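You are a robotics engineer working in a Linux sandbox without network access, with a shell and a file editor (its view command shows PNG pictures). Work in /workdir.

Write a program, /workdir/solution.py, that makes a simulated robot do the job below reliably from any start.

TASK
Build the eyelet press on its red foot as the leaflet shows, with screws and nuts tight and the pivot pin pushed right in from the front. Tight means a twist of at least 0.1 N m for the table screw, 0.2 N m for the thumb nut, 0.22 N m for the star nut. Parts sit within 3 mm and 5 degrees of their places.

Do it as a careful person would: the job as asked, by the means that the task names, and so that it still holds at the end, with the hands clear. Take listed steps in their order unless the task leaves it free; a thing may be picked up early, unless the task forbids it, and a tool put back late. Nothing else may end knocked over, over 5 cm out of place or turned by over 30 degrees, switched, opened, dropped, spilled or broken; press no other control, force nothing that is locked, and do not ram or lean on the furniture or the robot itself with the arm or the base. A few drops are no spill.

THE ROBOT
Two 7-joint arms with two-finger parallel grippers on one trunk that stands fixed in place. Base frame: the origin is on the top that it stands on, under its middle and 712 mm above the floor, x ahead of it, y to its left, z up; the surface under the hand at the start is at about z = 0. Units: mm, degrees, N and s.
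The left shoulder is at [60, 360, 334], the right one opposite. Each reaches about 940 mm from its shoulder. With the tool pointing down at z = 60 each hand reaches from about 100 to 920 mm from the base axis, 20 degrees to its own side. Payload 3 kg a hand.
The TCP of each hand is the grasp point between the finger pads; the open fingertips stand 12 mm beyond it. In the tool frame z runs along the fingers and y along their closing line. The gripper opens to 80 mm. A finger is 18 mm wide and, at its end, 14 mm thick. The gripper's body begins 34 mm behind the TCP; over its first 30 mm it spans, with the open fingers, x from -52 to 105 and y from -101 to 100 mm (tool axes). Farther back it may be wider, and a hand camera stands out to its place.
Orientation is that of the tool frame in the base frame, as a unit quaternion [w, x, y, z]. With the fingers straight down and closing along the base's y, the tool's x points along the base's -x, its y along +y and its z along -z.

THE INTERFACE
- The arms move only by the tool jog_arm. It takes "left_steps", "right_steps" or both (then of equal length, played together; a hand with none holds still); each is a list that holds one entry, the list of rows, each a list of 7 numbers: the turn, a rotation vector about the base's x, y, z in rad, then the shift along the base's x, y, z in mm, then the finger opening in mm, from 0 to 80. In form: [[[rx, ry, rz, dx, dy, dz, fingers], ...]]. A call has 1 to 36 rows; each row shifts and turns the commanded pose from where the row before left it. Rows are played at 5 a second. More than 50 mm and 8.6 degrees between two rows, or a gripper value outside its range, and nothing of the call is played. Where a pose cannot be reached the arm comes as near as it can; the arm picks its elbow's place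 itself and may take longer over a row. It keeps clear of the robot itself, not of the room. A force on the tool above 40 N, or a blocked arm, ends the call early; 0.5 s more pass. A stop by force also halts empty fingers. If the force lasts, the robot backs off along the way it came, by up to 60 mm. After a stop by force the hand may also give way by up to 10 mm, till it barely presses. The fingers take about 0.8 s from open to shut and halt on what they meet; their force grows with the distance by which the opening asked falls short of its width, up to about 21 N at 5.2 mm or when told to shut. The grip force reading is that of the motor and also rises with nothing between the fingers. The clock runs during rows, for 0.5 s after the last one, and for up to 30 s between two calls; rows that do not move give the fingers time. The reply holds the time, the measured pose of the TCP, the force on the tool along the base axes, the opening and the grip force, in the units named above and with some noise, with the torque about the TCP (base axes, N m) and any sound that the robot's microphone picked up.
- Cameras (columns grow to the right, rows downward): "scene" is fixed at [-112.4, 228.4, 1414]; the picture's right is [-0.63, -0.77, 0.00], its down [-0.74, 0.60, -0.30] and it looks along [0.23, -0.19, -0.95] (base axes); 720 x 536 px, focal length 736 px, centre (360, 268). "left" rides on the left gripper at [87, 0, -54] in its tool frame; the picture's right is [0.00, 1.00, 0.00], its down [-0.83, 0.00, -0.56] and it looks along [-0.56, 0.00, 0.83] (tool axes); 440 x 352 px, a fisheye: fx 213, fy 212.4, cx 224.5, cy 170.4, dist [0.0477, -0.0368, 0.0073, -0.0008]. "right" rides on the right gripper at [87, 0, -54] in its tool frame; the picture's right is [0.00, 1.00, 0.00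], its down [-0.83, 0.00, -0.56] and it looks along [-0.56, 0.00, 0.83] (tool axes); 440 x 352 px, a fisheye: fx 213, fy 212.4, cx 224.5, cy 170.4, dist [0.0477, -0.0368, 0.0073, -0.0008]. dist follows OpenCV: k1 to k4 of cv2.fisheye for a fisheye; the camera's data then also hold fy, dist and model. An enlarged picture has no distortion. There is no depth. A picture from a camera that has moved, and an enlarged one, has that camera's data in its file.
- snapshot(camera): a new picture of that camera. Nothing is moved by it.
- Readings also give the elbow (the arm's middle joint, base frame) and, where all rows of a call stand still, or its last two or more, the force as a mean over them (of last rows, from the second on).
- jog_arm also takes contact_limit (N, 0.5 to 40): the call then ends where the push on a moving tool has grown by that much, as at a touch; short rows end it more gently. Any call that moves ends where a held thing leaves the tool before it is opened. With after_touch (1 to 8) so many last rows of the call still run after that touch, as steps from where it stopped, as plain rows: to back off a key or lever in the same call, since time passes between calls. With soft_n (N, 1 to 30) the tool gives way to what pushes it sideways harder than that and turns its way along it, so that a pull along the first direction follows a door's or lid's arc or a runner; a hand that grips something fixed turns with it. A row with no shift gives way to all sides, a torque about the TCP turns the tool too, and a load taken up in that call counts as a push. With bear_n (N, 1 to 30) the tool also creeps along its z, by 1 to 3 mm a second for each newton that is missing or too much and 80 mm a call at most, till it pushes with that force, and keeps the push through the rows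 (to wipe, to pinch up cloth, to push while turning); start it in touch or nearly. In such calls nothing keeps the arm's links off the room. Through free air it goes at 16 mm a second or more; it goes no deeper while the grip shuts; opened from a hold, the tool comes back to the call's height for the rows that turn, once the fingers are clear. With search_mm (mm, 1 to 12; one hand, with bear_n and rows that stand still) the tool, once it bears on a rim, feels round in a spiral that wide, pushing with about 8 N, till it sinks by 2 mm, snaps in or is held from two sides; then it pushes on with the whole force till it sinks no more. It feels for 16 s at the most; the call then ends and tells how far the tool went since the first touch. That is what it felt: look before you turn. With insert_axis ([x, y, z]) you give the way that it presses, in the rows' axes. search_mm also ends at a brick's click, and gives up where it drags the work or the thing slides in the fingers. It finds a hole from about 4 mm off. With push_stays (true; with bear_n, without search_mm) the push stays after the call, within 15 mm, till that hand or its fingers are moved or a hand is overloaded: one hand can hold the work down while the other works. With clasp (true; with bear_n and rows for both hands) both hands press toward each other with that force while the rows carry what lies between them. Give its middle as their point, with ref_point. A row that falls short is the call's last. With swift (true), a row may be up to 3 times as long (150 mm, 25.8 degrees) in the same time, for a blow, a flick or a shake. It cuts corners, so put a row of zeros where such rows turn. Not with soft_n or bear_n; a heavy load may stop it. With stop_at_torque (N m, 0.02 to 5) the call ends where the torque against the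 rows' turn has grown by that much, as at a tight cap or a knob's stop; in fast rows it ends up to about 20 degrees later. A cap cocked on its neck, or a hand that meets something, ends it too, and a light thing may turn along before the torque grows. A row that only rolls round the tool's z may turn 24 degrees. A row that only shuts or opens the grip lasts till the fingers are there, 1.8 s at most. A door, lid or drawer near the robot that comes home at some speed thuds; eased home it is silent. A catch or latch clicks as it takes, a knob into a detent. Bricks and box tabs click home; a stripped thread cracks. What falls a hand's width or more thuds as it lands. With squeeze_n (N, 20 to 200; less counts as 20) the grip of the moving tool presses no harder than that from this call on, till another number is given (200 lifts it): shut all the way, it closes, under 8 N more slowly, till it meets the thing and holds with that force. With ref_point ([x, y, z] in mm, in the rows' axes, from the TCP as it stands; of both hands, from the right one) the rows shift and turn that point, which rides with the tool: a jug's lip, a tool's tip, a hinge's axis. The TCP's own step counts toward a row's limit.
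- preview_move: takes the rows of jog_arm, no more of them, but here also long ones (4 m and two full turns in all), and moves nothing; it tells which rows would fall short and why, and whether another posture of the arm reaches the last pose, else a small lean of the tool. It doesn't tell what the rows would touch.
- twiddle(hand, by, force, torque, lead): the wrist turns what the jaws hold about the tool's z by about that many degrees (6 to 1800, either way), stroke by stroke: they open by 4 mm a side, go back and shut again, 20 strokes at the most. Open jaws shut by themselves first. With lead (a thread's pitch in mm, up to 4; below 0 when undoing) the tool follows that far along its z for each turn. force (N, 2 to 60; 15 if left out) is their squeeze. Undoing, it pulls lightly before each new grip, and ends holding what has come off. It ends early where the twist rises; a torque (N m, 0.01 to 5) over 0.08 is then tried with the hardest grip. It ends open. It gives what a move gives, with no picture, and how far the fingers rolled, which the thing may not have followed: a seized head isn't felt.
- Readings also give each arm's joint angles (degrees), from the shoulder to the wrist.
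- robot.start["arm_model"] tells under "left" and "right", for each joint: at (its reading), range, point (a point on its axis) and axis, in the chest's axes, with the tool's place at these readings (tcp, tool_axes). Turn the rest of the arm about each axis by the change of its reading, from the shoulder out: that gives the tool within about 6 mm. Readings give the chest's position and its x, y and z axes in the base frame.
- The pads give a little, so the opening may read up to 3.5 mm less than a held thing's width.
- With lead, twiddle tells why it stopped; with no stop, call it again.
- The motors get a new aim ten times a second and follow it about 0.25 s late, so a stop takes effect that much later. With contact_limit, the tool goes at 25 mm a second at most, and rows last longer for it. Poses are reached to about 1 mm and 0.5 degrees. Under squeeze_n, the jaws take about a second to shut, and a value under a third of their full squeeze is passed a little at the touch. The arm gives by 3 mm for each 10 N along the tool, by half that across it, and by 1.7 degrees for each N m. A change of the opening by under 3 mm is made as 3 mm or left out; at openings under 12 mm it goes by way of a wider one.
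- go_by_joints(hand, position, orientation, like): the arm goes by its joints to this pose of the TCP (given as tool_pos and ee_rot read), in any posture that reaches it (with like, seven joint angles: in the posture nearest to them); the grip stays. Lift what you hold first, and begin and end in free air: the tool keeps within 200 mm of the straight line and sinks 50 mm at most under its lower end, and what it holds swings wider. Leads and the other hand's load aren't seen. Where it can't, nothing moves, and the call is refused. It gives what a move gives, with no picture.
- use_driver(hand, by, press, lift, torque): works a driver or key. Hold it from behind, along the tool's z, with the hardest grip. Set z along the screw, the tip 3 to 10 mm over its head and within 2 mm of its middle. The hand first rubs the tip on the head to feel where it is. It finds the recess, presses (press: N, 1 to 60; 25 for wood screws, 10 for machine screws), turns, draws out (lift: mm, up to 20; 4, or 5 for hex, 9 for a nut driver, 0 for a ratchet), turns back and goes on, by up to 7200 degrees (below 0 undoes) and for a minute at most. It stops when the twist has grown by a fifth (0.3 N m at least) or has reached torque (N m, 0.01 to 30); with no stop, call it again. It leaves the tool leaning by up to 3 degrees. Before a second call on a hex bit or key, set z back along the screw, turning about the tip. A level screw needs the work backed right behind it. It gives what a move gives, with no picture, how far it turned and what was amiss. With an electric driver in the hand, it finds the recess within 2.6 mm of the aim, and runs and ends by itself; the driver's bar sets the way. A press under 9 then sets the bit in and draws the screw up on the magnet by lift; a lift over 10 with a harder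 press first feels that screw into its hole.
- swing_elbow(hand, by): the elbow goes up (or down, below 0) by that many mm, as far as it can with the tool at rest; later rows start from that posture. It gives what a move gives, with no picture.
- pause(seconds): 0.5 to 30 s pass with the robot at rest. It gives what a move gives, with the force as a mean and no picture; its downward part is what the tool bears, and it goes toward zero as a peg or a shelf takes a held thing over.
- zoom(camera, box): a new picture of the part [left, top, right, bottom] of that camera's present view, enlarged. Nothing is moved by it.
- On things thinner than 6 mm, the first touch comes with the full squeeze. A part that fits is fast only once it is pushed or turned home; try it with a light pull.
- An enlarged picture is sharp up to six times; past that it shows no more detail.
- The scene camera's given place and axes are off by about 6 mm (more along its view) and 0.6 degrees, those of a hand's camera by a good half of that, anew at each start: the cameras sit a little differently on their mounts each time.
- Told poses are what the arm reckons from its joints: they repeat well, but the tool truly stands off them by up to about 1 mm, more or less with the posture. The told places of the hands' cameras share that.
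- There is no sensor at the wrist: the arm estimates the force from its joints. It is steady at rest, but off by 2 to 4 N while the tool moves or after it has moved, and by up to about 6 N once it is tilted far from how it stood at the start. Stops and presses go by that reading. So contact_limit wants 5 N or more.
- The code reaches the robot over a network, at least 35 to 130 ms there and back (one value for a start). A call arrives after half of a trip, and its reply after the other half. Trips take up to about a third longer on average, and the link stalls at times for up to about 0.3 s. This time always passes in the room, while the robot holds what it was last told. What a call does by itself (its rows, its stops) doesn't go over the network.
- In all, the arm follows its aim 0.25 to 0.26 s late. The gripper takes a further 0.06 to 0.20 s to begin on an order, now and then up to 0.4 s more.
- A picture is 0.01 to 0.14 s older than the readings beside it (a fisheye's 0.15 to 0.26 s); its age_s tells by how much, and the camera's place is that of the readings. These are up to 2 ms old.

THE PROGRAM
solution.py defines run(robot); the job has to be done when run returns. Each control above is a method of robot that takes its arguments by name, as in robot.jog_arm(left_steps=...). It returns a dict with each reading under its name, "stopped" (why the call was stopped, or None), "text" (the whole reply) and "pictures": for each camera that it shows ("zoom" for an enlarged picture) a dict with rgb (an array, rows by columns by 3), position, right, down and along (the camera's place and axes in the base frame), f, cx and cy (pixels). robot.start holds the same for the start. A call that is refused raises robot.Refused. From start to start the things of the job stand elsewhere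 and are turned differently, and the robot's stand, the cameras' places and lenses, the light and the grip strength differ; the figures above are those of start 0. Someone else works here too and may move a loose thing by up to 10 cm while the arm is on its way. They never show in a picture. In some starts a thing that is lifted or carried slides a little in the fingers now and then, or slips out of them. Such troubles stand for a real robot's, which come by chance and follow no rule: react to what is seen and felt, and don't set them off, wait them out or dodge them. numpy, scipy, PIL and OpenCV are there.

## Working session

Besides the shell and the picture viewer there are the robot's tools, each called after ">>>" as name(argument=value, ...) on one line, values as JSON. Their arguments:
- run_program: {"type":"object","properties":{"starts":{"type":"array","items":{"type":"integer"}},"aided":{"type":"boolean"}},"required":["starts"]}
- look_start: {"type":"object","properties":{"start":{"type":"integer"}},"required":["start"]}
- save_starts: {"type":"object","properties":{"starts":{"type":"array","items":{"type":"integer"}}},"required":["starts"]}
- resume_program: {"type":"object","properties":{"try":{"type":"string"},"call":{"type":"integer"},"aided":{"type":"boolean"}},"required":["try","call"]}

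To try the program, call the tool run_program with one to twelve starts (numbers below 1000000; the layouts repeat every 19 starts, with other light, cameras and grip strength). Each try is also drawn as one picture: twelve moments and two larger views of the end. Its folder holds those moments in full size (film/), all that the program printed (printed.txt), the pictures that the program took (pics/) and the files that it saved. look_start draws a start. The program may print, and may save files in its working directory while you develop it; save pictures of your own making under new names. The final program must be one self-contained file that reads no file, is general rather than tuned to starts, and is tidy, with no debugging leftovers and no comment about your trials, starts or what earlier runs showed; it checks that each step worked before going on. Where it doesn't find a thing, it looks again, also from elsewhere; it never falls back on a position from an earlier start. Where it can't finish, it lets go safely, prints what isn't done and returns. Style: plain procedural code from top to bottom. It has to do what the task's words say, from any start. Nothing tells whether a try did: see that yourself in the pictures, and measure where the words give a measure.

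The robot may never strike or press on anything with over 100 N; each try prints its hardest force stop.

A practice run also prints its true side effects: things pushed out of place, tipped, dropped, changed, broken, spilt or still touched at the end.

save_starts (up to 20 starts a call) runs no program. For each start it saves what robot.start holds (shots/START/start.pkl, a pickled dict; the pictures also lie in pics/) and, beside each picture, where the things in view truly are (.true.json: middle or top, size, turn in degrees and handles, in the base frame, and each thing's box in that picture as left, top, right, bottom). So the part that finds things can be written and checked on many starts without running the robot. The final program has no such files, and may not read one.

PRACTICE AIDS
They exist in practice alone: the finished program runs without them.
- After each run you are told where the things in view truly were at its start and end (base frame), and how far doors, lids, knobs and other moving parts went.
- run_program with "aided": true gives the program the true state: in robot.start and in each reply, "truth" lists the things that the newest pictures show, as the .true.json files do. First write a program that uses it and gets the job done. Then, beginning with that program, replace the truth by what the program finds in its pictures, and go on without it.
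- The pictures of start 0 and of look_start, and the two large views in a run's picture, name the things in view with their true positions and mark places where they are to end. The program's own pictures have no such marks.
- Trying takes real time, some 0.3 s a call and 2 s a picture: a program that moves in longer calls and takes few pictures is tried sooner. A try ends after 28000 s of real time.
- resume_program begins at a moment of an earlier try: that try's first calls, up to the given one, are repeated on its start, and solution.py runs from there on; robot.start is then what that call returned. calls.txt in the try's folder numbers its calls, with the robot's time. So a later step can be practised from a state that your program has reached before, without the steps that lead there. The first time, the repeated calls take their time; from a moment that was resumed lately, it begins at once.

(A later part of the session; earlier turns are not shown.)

```bash
cd /workdir && ls && wc -l dev/*.py && grep -n "no way\|TROUBLE\|slipped\|dropped" runs/075_start147/log.txt | head -40
```

```text
dev
dev_old10
dev_old11
dev_old12
dev_old13
dev_old14
dev_old15
dev_old2
dev_old3
dev_old4
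dev_old5
dev_old6
dev_old7
dev_old8
dev_old9
f.sh
final_candidate1.py
g.sh
lg.sh
mk.sh
mont.py
pics
res.sh
runs
shots
solution.py
start0
tmp
     2 dev/blob.py
    59 dev/body.py
    63 dev/change.py
    10 dev/data.py
    97 dev/debug.py
   122 dev/drive.py
    42 dev/drop.py
    28 dev/e1.py
    22 dev/e10.py
    34 dev/e11.py
    19 dev/e12.py
    31 dev/e13.py
    14 dev/e14.py
    25 dev/e15.py
    40 dev/e16.py
    16 dev/e17.py
    19 dev/e18.py
    27 dev/e19.py
    33 dev/e2.py
    31 dev/e20.py
    13 dev/e21.py
    38 dev/e3.py
    29 dev/e4.py
    16 dev/e5.py
    13 dev/e6.py
    14 dev/e7.py
    16 dev/e8.py
    96 dev/e9.py
   148 dev/find.py
   112 dev/fit.py
    47 dev/geo.py
   262 dev/grasp.py
   335 dev/handle.py
    25 dev/head.py
    54 dev/io.py
   348 dev/job.py
    87 dev/kin.py
    89 dev/mod.py
    58 dev/off.py
    25 dev/offl.py
    15 dev/offsee.py
    84 dev/parts.py
   235 dev/plan.py
   137 dev/see.py
    10 dev/showshots.py
     1 dev/step.py
   276 dev/survey.py
     8 dev/t1.py
    10 dev/t2.py
    11 dev/watch.py
    75 dev/xlib.py
    44 dev/y.py
  3465 total
65:[151 160s] TROUBLE mount table the right hand was stopped: stopped in row 13 (right hand): the held thing left the tool; the commanded pose is now the measured one
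128:[360 416s] TROUBLE mount screw2 the left hand was stopped: stopped in row 21 (left hand): the held thing left the tool; the commanded pose is now the measured one
204:[472 505s] TROUBLE mount screw2 no way to take the screw2
280:[582 624s] TROUBLE mount screw2 no way to take the screw2
356:[689 741s] TROUBLE mount screw2 no way to take the screw2
432:[796 855s] TROUBLE mount screw2 no way to take the screw2
508:[905 971s] TROUBLE mount screw2 no way to take the screw2
584:[1010 1088s] TROUBLE mount screw2 no way to take the screw2
660:[1118 1208s] TROUBLE mount screw2 no way to take the screw2
736:[1227 1325s] TROUBLE mount screw2 no way to take the screw2
```

```bash
cd /workdir && cat dev/grasp.py
```

```text
ANY_WAY, FOUR_WAYS, TWO_WAYS, CROSSWAYS = range(0, 360, 15), (0, 90, 180, 270), (0, 180), (90, 270)
# The turns about z that leave a thing the same.
SAME = dict(table=TWO_WAYS, tube=FOUR_WAYS, star=range(0, 360, 60),
            **dict.fromkeys(('screw', 'anvil', 'thumb', 'spring', 'collar', 'ram'), ANY_WAY))
# Where a thing is gripped: x, height of the fingertips, yaws, width, drawback.
GRIPS = dict(table=[(0, 1.5, (0,), 54, 0), (18, 1.5, TWO_WAYS, 54, 9)], screw=[(0, 15, (0,), 11, 0), (0, 17, (0,), 11, 6)],
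             anvil=[(0, 21.5, (0,), 20, 0)], thumb=[(0, 6.5, (0,), 25.8, 0)], tube=[(0, 46, (0,), 32, 0)],
             guide=[(0, 1.5, TWO_WAYS, 48, 0), (-8, 1.5, TWO_WAYS, 48, 1), (0, 1.5, CROSSWAYS, 36, 2), (8, 1.5, TWO_WAYS, 48, 4)],
             arm=[(50, 58, (180,), 25.4, 0), (50, 58, (0,), 25.4, 3), (100, 6, TWO_WAYS, 34, 14), (10, 6, TWO_WAYS, 34, 16)],
             spring=[(0, 10, (0,), 22.6, 0), (0, 15, (0,), 22.6, 3)], collar=[(0, 1.2, (0,), 32, 0)], ram=[(0, 80, (0,), 22, 0)],
             star=[(0, 6, (0,), 36, 0), (0, 6, (30,), 38, 3)],
             pin=[(-13, -10, (0,), 19, 0), (-13, -7.5, (0,), 19, 2), (-12, -5, (0,), 19, 14)],
             lever=[(-60, -6, (0,), 11.8, 2), (-60, -6, (180,), 11.8, 0), (-36, -6, TWO_WAYS, 11.8, 4),
                    (-100, -6, TWO_WAYS, 17.6, 12), (-2, 1, TWO_WAYS, 11.8, 12)],
             driver=[(-42, -11, TWO_WAYS, 33, 0), (-17, -11, TWO_WAYS, 27, 3), (-65, -11, TWO_WAYS, 34, 6)])
# Where a thing that has fallen over is pinched: point, closing direction, width.
PINCHES = dict(screw=[((0, 0, 2), LEFT, 5.9)], anvil=[((0, 0, 7), LEFT, 9.8)], spring=[((0, 0, 1), LEFT, 22.6)],
               tube=[((0, 0, 15), LEFT, 32)], ram=[((0, 0, 45), LEFT, 11.8), ((0, 0, 10), LEFT, 11.8)],
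               thumb=[((0, 0, 4), LEFT, 25.8)], star=[((0, 0, 4), LEFT, 36), ((0, 0, 4), AHEAD, 38)],
               guide=[*[(point, LEFT, 48) for point in ((0, 0, 3), (16, 0, 4), (-16, 0, 4))],
                      *[((0, y, 4), AHEAD, 36) for y in (21, -21)]],
               lever=[((x, 0, 0), UP, width) for x, width in ((-90, 17.6), (-30, 14), (0, 24))],
               arm=[((x, 0, 10.8), UP, 21.6) for x in (82, 100)], pin=[((0, 22, 0), AHEAD, 8)])
BEFORE_CAMERA = (45, 0, -20)
# The hand's tilts and their drawbacks.
TILTS = {0: 0, 15: 4, -15: 5, 30: 8, -30: 10, 45: 14, -45: 18, 8: 20, -8: 20, 52: 20, 55: 24}
# At its flattest tilts the hand stays back by so much that the fingers only just reach the middle of a thing.
SETBACKS = {52: 5, 55: 7}


def usable(name, grips):
    """Those of the grips in which the open hand is clear of the thing; the best first."""
    return sorted((row for row in grips if box_gap(row[1], row[2] + PLAY, model_of(name)['skin']) > 1.5), key=first)


def grips_of(name):
    """Rows of drawback, the tool's pose in the thing's frame, and width; the best first."""
    rows = []
    for x, tips, yaws, width, drawback in GRIPS[kind(name)]:
        for tilt, cost in TILTS.items():
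            height = tips + 12 * np.cos(np.radians(tilt)) + 10 * abs(np.sin(np.radians(tilt)))
            poses = [frame((x, 0, height), yaw) @ frame((SETBACKS.get(tilt, 0), 0, 0), 0, tilt) @ FLIP
                     for yaw in (TWO_WAYS if name == 'pin' else yaws)]
            rows += [(drawback + cost, frame(yaw=90 * (name == 'pin')) @ pose, width) for pose in poses]
    return usable(name, rows)


def upright(grip):
    return grip[2, 2] < -.995


def firm(grip):
    return grip[2, 2] < -np.cos(np.radians(min(SETBACKS) - 2))


def fallen(pose):
    return pose[2, 2] < .9


def pinches_of(name, pose, spots):
    """Like grips_of, for a thing that lies in this pose and is pinched at one of these spots."""
    rows, floor = [], max(0, lowest(name, pose))
    for (point, closing, width), side, (tilt, cost) in product(spots, (1, -1), TILTS.items()):
        grip, across = pose @ frame(point), side * pose[:3, :3] @ closing
        if abs(across[2]) < .4:
            down = unit(across * across[2] - UP)
            grip[:3, :3] = np.c_[np.cross(across, down), across, down]
            grip = grip @ frame(tilt=tilt) @ frame((np.clip(tilt / 3, -5, 5), 0, -4))
            grip = raised(grip, max(0, floor + 1.2 - hand_heights(grip, width + PLAY)[0]))
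            if carry(inv(grip) @ pose, point)[2] < 11.7:
                rows.append((cost, inv(pose) @ grip, width))
    return usable(name, rows)


def clutches_of(name, pose):
    """Pinches from any side. A thing may turn in them, so they only serve to get it into the open."""
    skin, middle, spots = points_of({name: pose}), ball_of(name, pose)[:3], list(PINCHES.get(kind(name), ()))
    for across in np.c_[disc(2, sides=18)[:9], np.zeros(9)]:
        extent = (skin - middle) @ across
        if np.ptp(extent) + PLAY < 80:
            spots.append((carry(inv(pose), middle + across * (extent.max() + extent.min()) / 2), across @ pose[:3, :3], np.ptp(extent)))
    return [(drawback + 12 + width / 6, grip, width) for drawback, grip, width in pinches_of(name, pose, spots)]


def equals(name, pose):
    """Rows of a cost and a pose in which the thing is as good as in this one."""
    return [(0, pose @ frame(yaw=yaw)) for yaw in SAME.get(kind(name), (0,))]


def takeable(name, pose, width):
    """Like equals, with the poses into which the closing fingers would rock or nudge the lever, and the pin's spun about its axis."""
    turns = [frame(roll=roll) for roll in (6, -6, 12, -12) if name == 'lever' and width < 15]
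    turns += [frame(tilt=tilt) for tilt in (6, -6, 12, -12, 18, -18) if name == 'pin']
    nudged = [(4, pose @ frame((0, y, 0))) for y in (3, -3) if name == 'lever']
    return equals(name, pose) + [(0, pose @ turn) for turn in turns] + nudged


def scenes_for(hand, things):
    """For each posture in which the other arm may wait: a cost, that posture, and the surroundings; the best first."""
    around, waits = surroundings(things, np.zeros((0, 4))), rests(OTHER[hand])
    there = np.abs(waits - read(OTHER[hand], 'joint angles')).max(1) < 10
    costs = np.where(there, 0, 8 if hand in state['held'] else 2 * (there.any() | (np.arange(len(waits)) > 0)))
    arms = [robot_balls(OTHER[hand], wait, hand_balls(80), ARM_MARGIN) for wait in waits]
    return [(costs[index], waits[index], dict(around, others=np.r_[around['others'], arms[index]])) for index in np.argsort(costs)]


def tightness(poses, opening, solids, spare):
    """The cost of how near the hand comes to things, and to the columns, in these poses."""
    gap = min(hand_gap(pose, opening, solids) for pose in poses)
    if gap + spare < 2:
        return np.inf
    berth = min([9] + [berth_gap(pose, opening) for pose in poses if ball_gaps(np.r_[pose[:3, 3], 0][None], BERTHS) < 170])
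    return np.inf if berth < 0 else (max(0, 11 - gap - spare) / 3) ** 2 + ((9 - berth) / 2) ** 2 + 20 * (gap <= 0)


def ways_out(bend):
    """Rows of a cost, a sidestep and a direction in which the hand may leave from just above a grip; the best first."""
    slants = [-bend[:3, 2], *[unit(np.r_[side, height]) for height in (1.5, .4) for side in disc(2, sides=8)]]
    return [(0, LEVEL, UP), *[(3, LEVEL, slant) for slant in slants], *[(10, frame((*side, 0)), UP) for side in disc(100, sides=8)]]


def way_out(bend, sidestep, direction, opening, load, solids, around):
    """The cost of a way out, and the pose at its end, from which the arm can travel."""
    poses = np.array([frame(direction * way) @ sidestep @ bend for way in range(0, 300, 20)])
    balls = carry_balls(poses, np.r_[hand_balls(opening), load])
    free = np.minimum(room_gaps(balls, dict(around, floor=100.)), ball_gaps(balls, around['others']) - 20)
    last = np.minimum(free, 24).argmax()
    if free[last] < 16 or last > 0 and room_gaps(balls[int(sidestep is LEVEL):last + 1, -len(load):], around).min() < -3:
        return np.inf, None
    return tightness([(bend + poses[0]) / 2, *poses[:last + 1]], opening, solids, 0) + last / 10, poses[last]


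def reach(hand, name, places, grip, width, scenes, moves=(LEVEL,), rise=25., limit=np.inf, spare=0.):
    """The cheapest way to have the gripped thing at one of the places, moved from it by each of the moves."""
    around, best, options, opening = scenes[0][2], dict(cost=limit), [], width + PLAY
    solids = np.r_[np.c_[around['points'], np.zeros(len(around['points']))], STAND]
    solids = solids[np.linalg.norm((solids[:, :3] - places[0][1][:3, 3])[:, :2], axis=1) < 420]
    load = load_balls(name, inv(grip))
    for cost, place in places:
        poses = [place @ move @ grip for move in moves]
        if poses[0][2, 2] < -.55 and abs(poses[0][2, 1]) < .42 and len(inverse(hand, poses[0])):
            blind = np.linalg.norm(solids[:, :3] - carry(poses[0], BEFORE_CAMERA), axis=1).min(initial=99) < 18
            cost += 57 * abs(poses[0][2, 1]) + 3 * blind
            way = [*poses, *[raised(poses[0], height) for height in np.arange(rise, 5, -15)]]
            cost += tightness([raised(pose, spare / 2) for pose in way], opening, solids, spare)
            cost += np.clip(2 * folding(hand, np.array(way)), 0, 20)
            cost += 10 * sum(alike(poses[0], pose, 15, angle) for side, pose in state['failed'] if side == hand for angle in (25, 181))
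            options.append((cost, place, poses))
    for cost, place, poses in sorted(options, key=first):
        for more, wait, around in scenes:
            if cost + more + .5 > best['cost']:
                break
            least, bend = posture_for(hand, poses, around)[0], raised(poses[0], rise)
            for detour, sidestep, direction in ways_out(bend):
                if cost + more + least + detour > best['cost']:
                    break
                squeeze, top = way_out(bend, sidestep, direction, opening, load, solids, around)
                total, corner = cost + more + detour + squeeze, sidestep @ bend
                if total + least < best['cost']:
                    effort, joints = posture_for(hand, [*np.linspace(top, corner, 3), *poses], around)
                    if total + effort < best['cost']:
                        best = dict(cost=total + effort, hand=hand, place=place, grip=grip, width=width, bend=bend, top=top,
                                    corners=[] if sidestep is LEVEL else [corner], joints=joints, wait=wait)
    return best if 'hand' in best else None


def lift_for(name, things):
    """How far a thing has to go straight up before it is free of what it stands in."""
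    if name in SEATS and SEATS[name][0] in state['placed'] + ['foot']:
        offset = (things[name] - seat_of(name))[:3, 3]
        if np.linalg.norm(offset[:2]) < 10:
            return max(25, SEATS[name][2] + 6 - offset[2])
    return dict(ram=40, tube=18).get(name, 25)


def second_grip(name, own, grips, setting):
    """The plan for the first of the grips that has a setting and that the other hand can take while this one holds on."""
    for drawback, grip, width in grips:
        options = [spin @ grip for _, spin in equals(name, LEVEL)]
        gaps = [(hands_gap(own, (option, width)), option) for option in options if option[:3, 2] @ own[0][:3, 2] < .55]
        gaps = [(min(gap, 6) + 2 * option[:3, 0] @ own[0][:3, 2], option) for gap, option in gaps if gap > 2.5]
        plan = gaps and setting(grip, width, drawback + 8)
        if plan:
            return dict(plan, then=(max(gaps, key=first)[1], width))
    return None


def plan_move(name, things, goals, moves=(LEVEL,), rise=25., suits=None, limit=90., anyhow=False):
    """The cheapest way to take the thing so that it can be set down at one of the goals, or None.

    A thing that has fallen over may be passed to the other hand on the way.
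    """
    scenes, best = {hand: scenes_for(hand, without(things, name)) for hand in HANDS}, None
    usual = clutches_of(name, things[name]) if anyhow else [row for row in grips_of(name) if not suits or suits(row[1])]
    pinches = pinches_of(name, things[name], PINCHES.get(kind(name), ())) if fallen(things[name]) and not anyhow else []
    for (drawback, grip, width), hand in product(pinches + usual, HANDS):
        places = [(0, things[name])] if anyhow else takeable(name, things[name], width)
        taking = drawback + 2 < limit and reach(hand, name, places, grip, width, scenes[hand],
                                                rise=lift_for(name, things), limit=limit - drawback)

        def setting(grip, width, extra, hand=OTHER[hand]):
            spent = drawback + taking['cost'] + extra
            plan = spent + 1 < limit and (not suits or suits(grip)) and (
                reach(hand, name, goals, grip, width, scenes[hand], moves, rise, limit - spent) if goals else dict(cost=0, place=None))
            return plan and dict(taking, total=spent + plan['cost'], goal=plan['place'], anyhow=anyhow)
        plan = taking and (setting(grip, width, 0, hand) or pinches and second_grip(name, (grip, width), usual, setting))
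        if plan:
            best, limit = plan, plan['total']
    return best


def roominess(outlines, things):
    """For outlines on the top, from 70 down: how much room there is round each, and how well both hands reach it."""
    def away(points):
        return cKDTree(np.asarray(points)[:, :2]).query(outlines)[0].min(1)
    points = thinned(points_of(things), 8)
    ranges = np.array([away([SHOULDER[hand]]) for hand in HANDS])
    wants = [(away(points[points[:, 2] > 70]) - 110) * .5, (away(points_of({'foot': things['foot']})) - 80) * .5,
             (away([[0, 0]]) - 160) * .4, (ranges.min(0) - 280) * .4, (600 - ranges.max(0)) * .1]
    return np.minimum(away(points), 70) + np.minimum(wants, 0).sum(0)


def plan_push(name, things, limit):
    """The best way to push the thing into the open with shut fingers, or None."""
    pose, others, lengths, options, best = things[name], without(things, name), np.arange(0, 101, 5), [], None
    skin, middle, floor = thinned(points_of({name: pose}), 4), ball_of(name, pose)[:3], max(0, lowest(name, pose))
    points = points_of(others)
    walls = cKDTree(points[points[:, 2] > floor + 2])
    for yaw in range(0, 360, 15):
        way = frame(yaw=yaw + yaw_of(pose))[:3, 0]
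        path = skin + lengths[:, None, None] * way
        gaps = walls.query(path, distance_upper_bound=40)[0].min(1).clip(0, 30)
        merits = roominess(path[..., :2], others) / 3 + gaps - lengths / 10
        merits = np.where(np.cumprod(gaps > min(gaps[0] - 1.5, 3)), merits - merits[0], 0)
        if merits.max() > 5:
            options += [(30 - merits.max(), way, lengths[merits.argmax()], yaw + yaw_of(pose) + turn) for turn in FOUR_WAYS]
    scenes = {hand: scenes_for(hand, others) for hand in HANDS}
    for tilt, (cost, way, length, yaw), hand in product((0, 15, -15, 30, -30), sorted(options, key=first), HANDS):
        grip = frame(middle, yaw, tilt) @ FLIP
        grip = raised(grip, floor + 1.5 - hand_heights(grip, 0)[0])
        while box_gap(grip, 0, skin) < 5:
            grip = frame(-2 * way) @ grip
        moves = [inv(pose) @ frame(way * part) @ pose for part in np.linspace(0, length + 5, 2 + length // 15)]
        plan = reach(hand, name, [(cost + TILTS[tilt], pose)], inv(pose) @ grip, -PLAY, scenes[hand], moves, limit=limit)
        if plan:
            best, limit = dict(plan, way=way, length=length), plan['cost']
    return best


def free_places(name, things, as_it_lay=False):
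    """Rows of a cost and a pose on the top with room round it, for the thing upright or as it lay."""
    others, last, rows = without(things, name), things[name] if name in things else state['trail'][name][0], []
    spots = np.array([[x, y] for x in range(140, 520, 20) for y in range(-420, 421, 20)], float)
    resting = grounded(name, last) if as_it_lay else UPRIGHT[kind(name)][0][0]
    for yaw in range(0, 360, 45):
        outline = thinned(carry(frame(yaw=yaw) @ resting, model_of(name)['skin']) * [1, 1, 0], 15)
        room = roominess(spots[:, None] + outline[:, :2], others)
        for _ in range(4):
            best = spots[room.argmax()]
            rows.append(((70 - room.max()) / 6, frame((*best, 0), yaw) @ resting))
            room[np.linalg.norm(spots - best, axis=1) < 90] = -np.inf
    return rows
```

```bash
cd /workdir && cat dev/handle.py
```

```text
BACKED_OFF = frame((0, 0, -90))


def confirm(name, views, spread=(3, .2, .01, 2)):
    """Sets a thing's pose by the views if they bear it out. Gives None if it isn't in sight."""
    if not views:
        return None
    pose, score, sight = settle(name, state['things'][name], views, spread)
    if score > .25 and sight > .1:
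        state['things'][name] = pose
        return True
    return False if sight > .3 else None


def seen_shift(hand, base, point):
    """How the hand's camera sees a standing thing shifted from its noted pose, near a point on it."""
    pose = state['things'][base]
    return settle(base, pose, pictures(hand, point, 50) + regard(hand, base, pose), (1, .1, .01, .3))[0] @ inv(pose)


def go_to_top(plan):
    hand, other = plan['hand'], OTHER[plan['hand']]
    state['tried'] = hand, plan['place'] @ plan['grip']
    if np.abs(plan['wait'] - read(other, 'joint angles')).max() > 10:
        try:
            travel(other, plan['wait'])
        except Trouble:
            park(hand)
            travel(other, plan['wait'])
    travel(hand, plan['joints'])
    state['plans'][hand] = plan
    careful(hand, plan['top'], 2)


def careful(hand, target, rest=0, limit=10):
    """Moves the tool along a straight line on which it should meet nothing."""
    for _ in range(2):
        stopped = glide(hand, target, 5, rest, contact_limit=limit)
        if stopped:
            raise Blocked(f'the {hand} hand was stopped: {stopped}')
        if alike(tool(hand), target, 4, 3):
            return
    raise Blocked(f'the {hand} hand fell short')


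def go_in(plan, bend):
    for pose in [*plan['corners'], bend]:
        careful(plan['hand'], pose, 2)


def go_out(plan):
    for pose in [*plan['corners'], plan['top']]:
        careful(plan['hand'], pose, 2, 15)


def advance(hand, way, distance, limit=7, step=2):
    """Moves the tool along a direction till it touches, by that distance at the most."""
    count = int(np.ceil(max(distance, 1) / step))
    return jog(hand, [[0, 0, 0, *way * distance / count]] * count + [STILL], contact_limit=limit)


def holder(name):
    return next((hand for hand, (held, _) in state['held'].items() if held == name), None)


def fit_hold(hand, views, spread):
    """How the thing sits in the fingers, as the views show it, and the score. The spread's z is the way down."""
    name, hold = state['held'][hand]
    pose = tool(hand)
    plumb = pose @ frame(tilt=np.degrees(np.arctan2(-pose[2, 0], -pose[2, 2])))
    seen, score, sight = settle(name, pose @ hold, views, spread, about=plumb)
    return inv(pose) @ seen, score * (sight > .15)


def see_hold(hand, views, spread=(1, .4, .1, .3, .5, .5)):
    state['held'][hand] = state['held'][hand][0], fit_hold(hand, views, spread)[0]


def slipped_out(hand):
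    return hand in state['held'] and abs(read(hand, 'width') - state['width'][hand]) > 5


def check_hold(hand, more=(), pressed=False):
    """Makes sure that the thing is still held, and sees whether it has slid; it hardly slides up unless it was pressed on something."""
    name, hold = state['held'][hand]
    if slipped_out(hand):
        raise Trouble(f'the {name} has left the fingers')
    views = regard(hand, name, tool(hand) @ hold) + list(more)
    slid, score = fit_hold(hand, views, (.7, .3, 6, .3, 2.5, .3))
    risen = tool(hand)[2, :3] @ (slid @ inv(hold))[:3, 3] > 2
    lead = .18 if risen and not pressed else .06 if alike(slid, hold, 3, 181) else .03
    if not alike(slid, hold, 1.2, 2) and score > fit_hold(hand, views, (.5, .3, .2, .3, .5, .3))[1] + lead:
        log('SLID', name, pp(slid @ inv(hold)))
        state['held'][hand] = name, slid
    return views


def meeting(name, grips):
    """A pose in the air at which both hands can have these grips on the thing, and their postures just before it."""
    around, (left, right), options = surroundings(state['things'], np.zeros((0, 4)), 100.), map(grips.get, HANDS), []
    across, squared = unit((right - left)[:3, 2]), np.eye(4)
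    ahead = unit(np.cross(across, .01 * left[:3, 0] - (left + right)[:3, 2]))
    squared[:3, :3] = ahead, across, np.cross(ahead, across)
    for y, tilt, z, x, yaw, roll in product((0, -120, 120), (0, 40, -40, 90, -90), (330, 420, 250), (400, 330, 260), (0, 25, -25), (0, 20, -20)):
        pose = frame((x, y, z), yaw, 0, roll) @ frame(tilt=tilt) @ squared @ frame((left + right)[:3, 3] / -2)
        ways = {hand: pose @ grip @ np.array([BACKED_OFF, LEVEL]) for hand, grip in grips.items()}
        balls = {hand: np.concatenate(carry_balls(way, np.r_[hand_balls(60), [[0, 0, -200, 70]]])) for hand, way in ways.items()}
        every = np.concatenate([load_balls(name, pose), *balls.values()])
        if min(room_gaps(every, around), ball_gaps(every, STAND)) > 30:
            costs, postures = zip(*[posture_for(hand, ways[hand], dict(around, others=np.r_[around['others'], balls[OTHER[hand]]]))
                                    for hand in HANDS])
            options.append((sum(costs), pose, dict(zip(HANDS, postures))))
            if min(map(first, options)) < len(options) / 6:
                break
    cost, pose, postures = min(options, key=first, default=(np.inf, None, None))
    if cost == np.inf:
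        raise Trouble(f'no room to pass the {name} from hand to hand')
    log('meeting', cost, len(options), *postures.values())
    return pose, postures


def hand_over(giver, grip, width):
    """Passes the held thing to the other hand, which takes it with the given grip."""
    taker, name, own = OTHER[giver], state['held'][giver][0], inv(state['held'][giver][1])
    pose, postures = meeting(name, {giver: own, taker: grip})
    set_fingers(taker, width + PLAY)
    park(taker)
    for hand in (giver, taker):
        travel(hand, postures[hand])
    careful(giver, pose @ own, 2)
    see_hold(giver, check_hold(giver, regard(taker, name, pose)), (1.5, .5, 1.5, 1, 2, 1))
    target = tool(giver) @ state['held'][giver][1] @ grip
    try:
        careful(taker, target @ frame((0, 0, -40)))
        line_up(taker, target @ frame((0, 0, -40)), .5)
        careful(taker, target, 2)
        set_fingers(taker, 0)
        if abs(read(taker, 'width') + 1 - width) > 5:
            raise Trouble(f'the second hand missed the {name}')
    except Trouble:
        set_fingers(taker, width + PLAY)
        careful(taker, target @ BACKED_OFF, 2)
        raise
    state['held'][taker], state['width'][taker] = (name, inv(grip)), float(read(taker, 'width'))
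    del state['held'][giver]
    set_fingers(giver, state['width'][giver] + 1 + PLAY)
    careful(giver, tool(giver) @ BACKED_OFF, 2, 15)
    see_hold(taker, check_hold(taker, regard(giver, name, pose)), (1, .5, 1, 1, 2, 1))
    park(giver)


def come_over(name, plan):
    """Takes the hand to just above the thing, looking at it on the way; gives how far it is from where it was noted."""
    hand, before = plan['hand'], state['things'][name]
    go_to_top(plan)
    views = regard(hand, name, before)
    verdicts = [confirm(name, views)]
    if False not in verdicts:
        go_in(plan, state['things'][name] @ inv(before) @ plan['bend'])
        close = regard(hand, name, state['things'][name])
        verdicts.append(confirm(name, close))
    if False in verdicts or True not in verdicts:
        doubt(name)
        raise Trouble(f'the {name} is not where it was')
    if name in LYING:
        confirm(name, views + close, (1.5, 2, 1, 1))
    shift = state['things'][name] @ inv(before)
    line_up(hand, shift @ plan['bend'], .6)
    return shift


def take(name, plan):
    """Picks the thing up and lifts it to where the arm can travel."""
    hand = plan['hand']
    set_fingers(hand, plan['width'] + PLAY)
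    shift = come_over(name, plan)
    target = shift @ plan['place'] @ plan['grip']
    advance(hand, -UP, tool(hand)[2, 3] - target[2, 3])
    if not alike(tool(hand), target, 2.5, 2):
        doubt(name)
        raise Blocked(f'the fingers met something at the {name}')
    set_fingers(hand, 0)
    if read(hand, 'width') < 2.5 or abs(read(hand, 'width') + 1 - plan['width']) > 3.5 and not plan['anyhow']:
        set_fingers(hand, plan['width'] + PLAY)
        doubt(name)
        raise Blocked(f'the fingers missed the {name}')
    off = inv(tool(hand)) @ target
    state['held'][hand] = name, frame(off[:3, 3] * [1, 0, 1], tilt=np.degrees(off[0, 2])) @ inv(plan['grip'])
    state['width'][hand] = float(read(hand, 'width'))
    state['homes'].setdefault(name, state['things'][name])
    forget(name)
    see_hold(hand, regard(hand, name, all_things()[name]))
    careful(hand, shift @ plan['bend'], limit=25)
    go_out(plan)
    if 'then' in plan:
        hand_over(hand, *plan['then'])


def bring(hand, goals, moves=(LEVEL,), rise=25.):
    """Carries the held thing to the given height over one of the goals; gives the plan."""
    name, hold = state['held'][hand]
    plan = reach(hand, name, goals, inv(hold), state['width'][hand], scenes_for(hand, state['things']), moves, rise, spare=2)
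    if not plan:
        raise NoWay(f'no way to set the {name} down as it is held')
    go_to_top(plan)
    check_hold(hand)
    go_in(plan, plan['bend'] @ hold @ inv(state['held'][hand][1]))
    return plan


def let_go(hand):
    name, hold = state['held'].pop(hand)
    state['things'][name] = tool(hand) @ hold
    set_fingers(hand, min(80., state['width'][hand] + 1 + PLAY))


def withdraw(plan, name):
    """Takes the open hand away and gives its pictures of the thing from the way."""
    hand = plan['hand']
    careful(hand, raised(tool(hand), plan['bend'][2, 3] - tool(hand)[2, 3]), 2, 15)
    views = regard(hand, name, state['things'][name])
    go_out(plan)
    return views + regard(hand, name, state['things'][name])


def set_down(hand, goals):
    """Stands the held thing on the top, at one of the goals."""
    plan, name = bring(hand, goals), state['held'][hand][0]
    advance(hand, -UP, (tool(hand) @ state['held'][hand][1] - plan['place'])[2, 3] + 3, 6)
    let_go(hand)
    state['things'][name][2, 3] = plan['place'][2, 3]
    if confirm(name, withdraw(plan, name), (3, .2, .01, 7)) is False:
        forget(name)
        raise Trouble(f'the {name} did not stay where it was put')


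def in_holder(name):
    """Whether the part still sits in its own holder in the tray."""
    return name in TRAY_PLACES and name not in state['trail']


def plan_aside(name, things, limit, serves=bool):
    """A way to lift the thing to a free place that serves, or None. One that has been lost may also be moved just as it lies."""
    for anyhow in () if in_holder(name) else (False, True)[:1 + (name in state['trail'])]:
        goals = free_places(name, things, anyhow)
        for _ in range(5):
            plan = plan_move(name, things, goals, limit=limit, anyhow=anyhow)
            if not plan:
                break
            if serves({**things, name: plan['goal']}):
                return plan
            goals = [row for row in goals if not any(alike(row[1], pose, 1, 1) for _, pose in equals(name, plan['goal']))] or goals
    return None


def put_aside(hand, wanted=()):
    """Sets the held thing down where it is wanted or else at any free place, upright if it can be."""
    name = state['held'][hand][0]
    set_down(hand, [*wanted, *[(cost + 30 + 15 * lying, place) for lying in (False, True)
                               for cost, place in free_places(name, state['things'], lying)]])


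def look_again(name):
    search(name, [])
    if name not in state['things']:
        raise Trouble(f'the {name} is not where it was left')


def set_aside(name, limit, serves=bool):
    """Gets the thing to where there is more room, if that can be done within the limit of cost."""
    plan = plan_aside(name, state['things'], limit, serves)
    if plan:
        take(name, plan)
        put_aside(holder(name), [(0, plan['goal'])])
        if plan['anyhow']:
            forget(name)
            look_again(name)
    return bool(plan)


def push_aside(name, limit):
    """Pushes a thing that has been lost away from what it lies against, if that can be done within the limit of cost."""
    plan = name in state['trail'] and plan_push(name, state['things'], limit)
    if plan:
        hand, way = plan['hand'], plan['way']
        set_fingers(hand, 0)
        start = come_over(name, plan) @ plan['place'] @ plan['grip']
        careful(hand, start, 2, 7)
        advance(hand, way, plan['length'] + 5, 9)
        state['things'][name] = frame(way * max(0, (tool(hand) - start)[:3, 3] @ way - 5)) @ state['things'][name]
        forget(name)
        careful(hand, start, 2, 15)
        careful(hand, plan['bend'], 2, 15)
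        go_out(plan)
        set_fingers(hand, 60.)
        look_again(name)
    return bool(plan)


def make_room(name, goals, limit, serves):
    """Sets aside a part that keeps the hands from this thing or from its goal, if there is one."""
    things = state['things']
    own = cKDTree(np.concatenate([points_of({name: pose}) for _, pose in [(0, things[name]), *goals[:1]]]))
    near = {other: own.query(points_of({other: pose}))[0].min() for other, pose in without(things, name, *state['placed']).items()
            if other in SEATS and not in_holder(other)}
    for count in (1, 2):
        for one, *more in combinations(sorted((other for other in near if near[other] < 120), key=near.get)[:4], count):
            def freed(layout):
                return serves(without(layout, *more))
            if freed(without(things, one)) and set_aside(one, limit, freed):
                return True
    return False


def fetch(name, goals, moves=(LEVEL,), rise=25., suits=None):
    """Takes the thing so that it can be set down at one of the goals; gives the hand. Easy ways come first."""
    if name not in state['things']:
        raise Trouble(f'the {name} is not to be found')
    for limit in (36, 55, 100):
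        def plan_for(things):
            return plan_move(name, things, goals, moves, rise, suits, limit)

        def any_plan_for(things):
            return plan_for(things) or plan_aside(name, things, limit, plan_for)
        for _ in range(4):
            plan = plan_for(state['things'])
            if plan:
                take(name, plan)
                return holder(name)
            if not (set_aside(name, limit, plan_for)
                    or limit > 36 and (push_aside(name, limit) or make_room(name, goals, limit, any_plan_for))):
                break
    if not in_holder(name):
        doubt(name)
    raise Trouble(f'no way to take the {name}')
```

```bash
cd /workdir && cat dev/plan.py dev/body.py dev/head.py
```

```text
BACK_WALL, SIDE_WALL_FROM_FAN, LEAST_SIDE_ROOM = 695., 440., 590.
ARM_MARGIN = 25.
# How much wider than a thing the fingers open.
PLAY = 12.


def kind(name):
    return name.rstrip('12')


def model_of(name):
    return MODELS[kind(name)]


def seat_of(name):
    base, seat, _ = SEATS[name]
    return state['things'][base] @ seat


def ball_of(name, pose):
    return ball_round(carry(pose, model_of(name)['skin']))


def without(things, *names):
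    return {name: pose for name, pose in things.items() if name not in names}


def points_of(things):
    return np.concatenate([np.zeros((0, 3))] + [carry(pose, model_of(name)['skin']) for name, pose in things.items()])


def lowest(name, pose):
    return points_of({name: pose})[:, 2].min()


def grounded(name, pose):
    """The pose, shifted so that the thing rests on the top with its middle over the origin."""
    return frame(-np.r_[ball_of(name, pose)[:2], lowest(name, pose)]) @ pose


def level_at(point, things):
    """The height of the top at this place, or of the plate that lies there."""
    points = points_of({name: things[name] for name in ('tray', 'foot', 'table', 'arm') if name in things})
    return points[(np.linalg.norm((points - point)[:, :2], axis=1) < 4) & (points[:, 2] < 29), 2].max(initial=0).round(1)


def thinned(points, gap):
    return points[np.unique(np.round(points / gap) @ [1, 1e3, 1e6], return_index=True)[1]]


def surroundings(things, others, floor=0.):
    """What an arm keeps clear of: things, walls, a level below it, the stand and the given balls of the other arm."""
    side = state['things']['fan'][1, 3] + SIDE_WALL_FROM_FAN if 'fan' in state['things'] else LEAST_SIDE_ROOM
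    points = points_of(things)
    return dict(points=points, tree=cKDTree(np.r_[thinned(points, 6), [[0, 0, -1e3]]], leafsize=32), side=side,
                floor=floor, others=np.r_[STAND, BERTHS, others])


def other_arm(hand):
    return robot_balls(OTHER[hand], read(OTHER[hand], 'joint angles'), carried_balls(OTHER[hand]), ARM_MARGIN)


def ball_gaps(these, those):
    """Least gap between each row's balls and the others."""
    squares = (dot(these[..., :3], these[..., :3])[..., None] + dot(those[..., :3], those[..., :3])[..., None, :]
               - 2 * these[..., :3] @ np.swapaxes(those[..., :3], -1, -2))
    return (np.sqrt(np.maximum(squares, 0)) - these[..., 3:] - those[..., None, :, 3]).min((-1, -2))


def room_gaps(balls, around):
    x, y, z, radius = np.moveaxis(balls, -1, 0)
    nearest = around['tree'].query(balls[..., :3], distance_upper_bound=105)[0]
    return (np.min([nearest, BACK_WALL - x, around['side'] - y, z - around['floor']], axis=0) - radius).min(-1)


def clearance(hand, joints, around, carried=None):
    """The free space round the arm in each posture; the hand and its load count if their balls are given."""
    poses, links = arm_balls(hand, joints)
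    grip = carry_balls(poses, hand_balls(60) if carried is None else carried)
    outer = np.concatenate([links[:, 7:], grip], 1)
    counted = links[:, 7:] if carried is None else outer
    return np.min([room_gaps(counted, around), ball_gaps(counted, around['others']),
                   ball_gaps(outer[:, 9:], links[:, :6]), np.full(len(poses), 40)], axis=0)


def load_balls(name, hold):
    points = thinned(carry(hold, model_of(name)['skin']), 12)
    return np.c_[points, np.full(len(points), 8)]


def carried_balls(hand):
    balls = hand_balls(float(read(hand, 'width')))
    return np.r_[balls, load_balls(*state['held'][hand])] if hand in state['held'] else balls


def box_gap(pose, opening, points, radii=0.):
    """The free space between the hand and points or balls, up to 15."""
    local, radii, gap = (points - pose[:3, 3]) @ pose[:3, :3], radii + np.zeros(len(points)), 15.
    near = (np.abs(local - [25, 0, -70]) - radii[:, None] < [100, 120, 105]).all(1)
    local, radii = local[near], radii[near]
    local[:, 1] = np.abs(local[:, 1])
    for low, high in hand_boxes(opening) if len(local) else ():
        outside = np.maximum(np.maximum(low - local, local - high), 0)
        gap = min(gap, (np.sqrt(dot(outside, outside)) - radii).min())
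    return gap


def hand_heights(pose, opening):
    """The height of each of the hand's boxes over the top."""
    return pose[2, 3] + (hand_boxes(opening) * [pose[2, 0], -abs(pose[2, 1]), pose[2, 2]]).min(1).sum(1)


def hand_gap(pose, opening, balls):
    """The free space between the hand and the balls or the top; what lies under the fingertips doesn't count."""
    heights = hand_heights(pose, opening)
    if heights.min() < .5:
        return 0.
    balls = balls[balls[:, 2] + balls[:, 3] > min(heights[0] - .5, heights[1:].min() - 6)]
    return min(heights[3:].min(), box_gap(pose, opening, balls[:, :3], balls[:, 3]))


def hands_gap(*grips):
    """The free space between two hands, each given by its pose and its width, while either comes or goes open."""
    gap = 15.
    for ((pose, width), (other, wide)), back in product((grips, grips[::-1]), (0, 20, 50)):
        gap = gap and min(gap, box_gap(pose @ frame((0, 0, -back)), width + PLAY, carry(other, hand_points(wide))))
    return gap


def awkwardness(hand, joints):
    level = np.abs(forward(hand, joints)[1]['axis4'][:, 2])
    cramped, bent_back = np.maximum(0, [22 - joint_room(joints), 15 - joints[:, 5]])
    return 12 * level ** 2 + (joints[:, 2] / 60) ** 2 + (cramped / 6) ** 2 + (bent_back / 7) ** 2


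def posture_for(hand, poses, around, carried=None, near=None):
    """The cost and the joint angles (at the first pose) of the best posture that follows the poses freely."""
    chain = inverse(hand, poses[0])
    if not len(chain):
        return np.inf, None
    cost = awkwardness(hand, chain) + (0 if near is None else np.abs(chain - near).max(1) / 60)
    keep = np.argsort(cost)[:24:2]
    starts = chain = chain[keep]
    cost, gap = cost[keep], clearance(hand, starts, around, carried)
    worst = np.zeros(len(starts))
    for pose in poses[1:]:
        options = inverse(hand, pose)
        if not len(options):
            return np.inf, None
        jumps = np.linalg.norm(chain[:, None] - options, axis=2)
        chain = options[jumps.argmin(1)]
        worst = np.maximum(worst, awkwardness(hand, chain) + np.maximum(0, jumps.min(1) - 50) / 5)
        gap = np.minimum(gap, clearance(hand, chain, around))
    cost = np.where(gap > 2, cost + worst + ((40 - gap) / 12) ** 2 + 4 * np.maximum(0, 12 - gap), np.inf)
    return cost.min(), starts[cost.argmin()]


def waypoints(hand, start, goal, around, detour):
    """Sets of postures to go by: none, then ones ever wider round the straight way, and at last those that the arm came by."""
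    if not detour:
        yield []
    for spread in (10, 20, 35, 50):
        extra = start + state['chance'].uniform(-.1, 1.1, (8 * spread, 1)).clip(0, 1) * (goal - start)
        extra = extra + spread * (state['chance'].normal(size=extra.shape) * [1, .6, .6, .8, .6, .8, 1] - [0, .5, 0, .3, 0, 0, 0])
        extra = extra[joint_room(extra) > 6]
        if len(extra):
            yield extra[clearance(hand, extra, around, carried_balls(hand)) > 32]
    yield state['passed'][hand][-12:]


def route(hand, goal, around, detour):
    """Postures from the present one to the goal with free straight ways between them."""
    start, carried = read(hand, 'joint angles'), carried_balls(hand)
    ends = clearance(hand, np.array([start, goal]), around, carried)
    for extra in waypoints(hand, start, goal, around, detour):
        nodes = np.array([start, goal, *extra])
        lengths = np.linalg.norm((nodes[:, None] - nodes) * [1, 1, 1, 1, .5, .5, .3], axis=2) + 15
        lengths[:2, :2] *= not detour
        free = set()
        for _ in range(120):
            before = dijkstra(lengths, indices=1, return_predecessors=True)[1]
            if before[0] < 0:
                break
            order = [0]
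            while order[-1] != 1:
                order.append(before[order[-1]])
            for a, b in zip(order, order[1:]):
                if (a, b) not in free:
                    way = between(nodes[a], nodes[b], 4)
                    need = np.min([np.full(len(way), 22), *[gap - 3 + .3 * np.linalg.norm(way - end, axis=1)
                                                           for gap, end in zip(ends, (start, goal))]], axis=0)
                    if (clearance(hand, way, around, carried) < need).any():
                        lengths[a, b] = lengths[b, a] = 0
                        break
                    free.add((a, b))
            else:
                return nodes[order[1:]]
    raise Blocked(f'no free way for the {hand} arm')


def go_by_joints(hand, posture):
    pose = forward(hand, posture)[0][0]
    stopped = ask('go_by_joints', hand=hand, position=pose[:3, 3].tolist(), like=posture.tolist(),
                  orientation=np.roll(Rotation.from_matrix(pose[:3, :3]).as_quat(), 1).tolist())['stopped']
    if stopped or not alike(tool(hand), pose, 15, 6):
        raise Blocked(f'the {hand} arm was stopped on its way')


def travel(hand, goal, floor=100.):
    """Takes the arm through free air to a posture. Where the robot refuses a stretch, it tries other ways, and then rows."""
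    state['plans'].pop(hand, None)
    floor = min(floor, (carry_balls(tool(hand)[None], carried_balls(hand))[0] @ [0, 0, 1, -1]).min() - 12)
    around = surroundings(state['things'], other_arm(hand), floor)
    for refusals in range(10):
        try:
            for stop in route(hand, goal, around, refusals > 0):
                start = read(hand, 'joint angles')
                state['passed'][hand].append(start)
                count = int(np.ceil(((np.abs(stop - start) - 1) / [45, 45, 50, 50, 70, 70, 150]).max()))
                for posture in np.linspace(start, stop, count + 1)[1:]:
                    go_by_joints(hand, posture)
            return
        except state['robot'].Refused:
            if refusals == 2:
                careful(hand, raised(tool(hand), 30), 2)
            for pose in forward(hand, between(read(hand, 'joint angles'), posture, 25)[1:])[0] if refusals > 3 else ():
                careful(hand, pose, 2)
    raise Blocked(f'the robot finds no way for the {hand} arm')


def rests(hand):
    """Postures in which an arm waits, high and folded."""
    around = surroundings(state['things'], np.zeros((0, 4)))
    options = np.array([[-turn, -30, 0, 115, 0, 95, 0] for turn in (45, 80, 0, -30)], float)
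    return options[clearance(hand, options, around, hand_balls(80)) > 30]
def hand_boxes(opening):
    """The left half of a hand as boxes (low and high corners) in the tool frame: three of a finger, then the rest."""
    y = opening / 2
    return np.array([[[-10, y, -8], [10, y + 14, 12]], [[-10.5, y, -18], [10.5, y + 21, -8]],
                     [[-10.5, y, -34], [10.5, y + 27, -18]], [[-21, -102, -100], [21, 102, -33.3]],
                     [[-52, -17, -80], [-20, 17, -44]], [[20, -7, -100], [64, 7, -76]], [[64, -7, -95], [78, 7, -69]],
                     [[75, -15, -85], [94, 15, -47]], [[94, -15, -85], [101, 15, -52]], [[101, -15, -85], [107, 15, -57]],
                     [[-44, -44, -160], [44, 44, -100]]])


def hand_points(opening):
    grid = np.mgrid[0:1:5j, 0:1:13j, 0:1:5j].reshape(3, -1).T
    points = np.concatenate([low + grid * (high - low) for low, high in hand_boxes(opening)])
    return np.r_[points, points * [1, -1, 1]]


def hand_balls(opening):
    y = opening / 2
    return np.array([*[[0, side * (y + 8), 2, 15] for side in (1, -1)], *[[0, side * (y + 13), -20, 20] for side in (1, -1)],
                     *[[0, place, height, 29] for place in (-82, -50, -17, 17, 50, 82) for height in (-53, -82)],
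                     [-36, 0, -62, 28], [50, 0, -86, 20], [91, 0, -66, 28], [0, 0, -125, 52]])


def carry_balls(poses, balls):
    placed = np.tile(np.asarray(balls, float), (len(poses), 1, 1))
    placed[..., :3] = placed[..., :3] @ poses[:, :3, :3].transpose(0, 2, 1) + poses[:, None, :3, 3]
    return placed


def arm_balls(hand, joints):
    """Tool poses, and balls (x, y, z, radius) that cover the links from the shoulder to the wrist."""
    poses, s = forward(hand, joints)
    shoulder, z = SHOULDER[hand] + 0 * s['top'], poses[:, :3, 2]
    balls = [(shoulder + way * s['axis2'], 82) for way in (-68, 0, 68)]
    balls += [(shoulder + way * s['upper'], 64) for way in (70, 140, 210, 270)]
    balls += [(s['elbow'] + way * s['axis4'], 64) for way in (-52, 0, 52)]
    balls += [(s['root'] + way * s['fore'] + aside * MIRROR[hand][0] * s['axis6'], radius) for way, aside, radius in
              ((60, 0, 64), (125, 5, 62), (190, 35, 56), (255, 66, 46), (320, 76, 46), (384, 76, 56), (384, 0, 58))]
    balls += [(s['knuckle'] + way * z, 54) for way in (-35, 10, 55)]
    return poses, np.stack([np.c_[centre, np.full(len(z), radius)] for centre, radius in balls], 1)


COLUMNS = np.array([[60 + x, side * 360, z, radius] for side in (1, -1) for x, z, radius in
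                    ((0, 30, 80), (-70, 45, 94), (0, 110, 68), (0, 180, 66), (0, 250, 68))])
STAND = np.array([*[[19 - .222 * z, 0, z, 28] for z in range(130, 800, 30)], *[[-130, y, 860, 90] for y in (-50, 50)],
                  [0, 0, 8, 46], [0, 0, 55, 36], *[[x, 0, 100, 36] for x in (-100, -65, -30, 5)], *COLUMNS])
# The robot keeps itself out of a zone round each arm's column: balls that cover it, and its radius at some heights.
BERTHS = np.array([[65, side * 354, z, radius] for side in (1, -1) for z, radius in ((55, 99), (125, 99), (190, 86), (250, 88))])
BERTH_HEIGHTS, BERTH_RADII = (26, 32, 152, 158, 280), (82, 94, 94, 68, 90)


def berth_gap(pose, opening):
    x, y, z = carry(pose, hand_points(opening)).T
    return (np.hypot(x - 65, np.abs(y) - 354) - np.interp(z, BERTH_HEIGHTS, BERTH_RADII)).min()


def robot_balls(hand, joints, carried, margin=0):
    poses, links = arm_balls(hand, joints)
    return np.r_[links[0] + [0, 0, 0, margin], carry_balls(poses, carried)[0]]
"""Builds the eyelet press on its foot, step by step as the leaflet shows. Units: mm, degrees, N."""
from itertools import combinations, product

import cv2
import numpy as np
from scipy.optimize import least_squares
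from scipy.sparse.csgraph import dijkstra
from scipy.spatial import cKDTree
from scipy.spatial.transform import Rotation

HANDS = ('left', 'right')
OTHER = {'left': 'right', 'right': 'left'}
state = {}


class Trouble(Exception):
    """A step did not work."""


class Blocked(Trouble):
    """An arm could not go the way that was planned."""


class NoWay(Trouble):
    """A thing cannot be set down where it is wanted with the grip that it is held in."""
```

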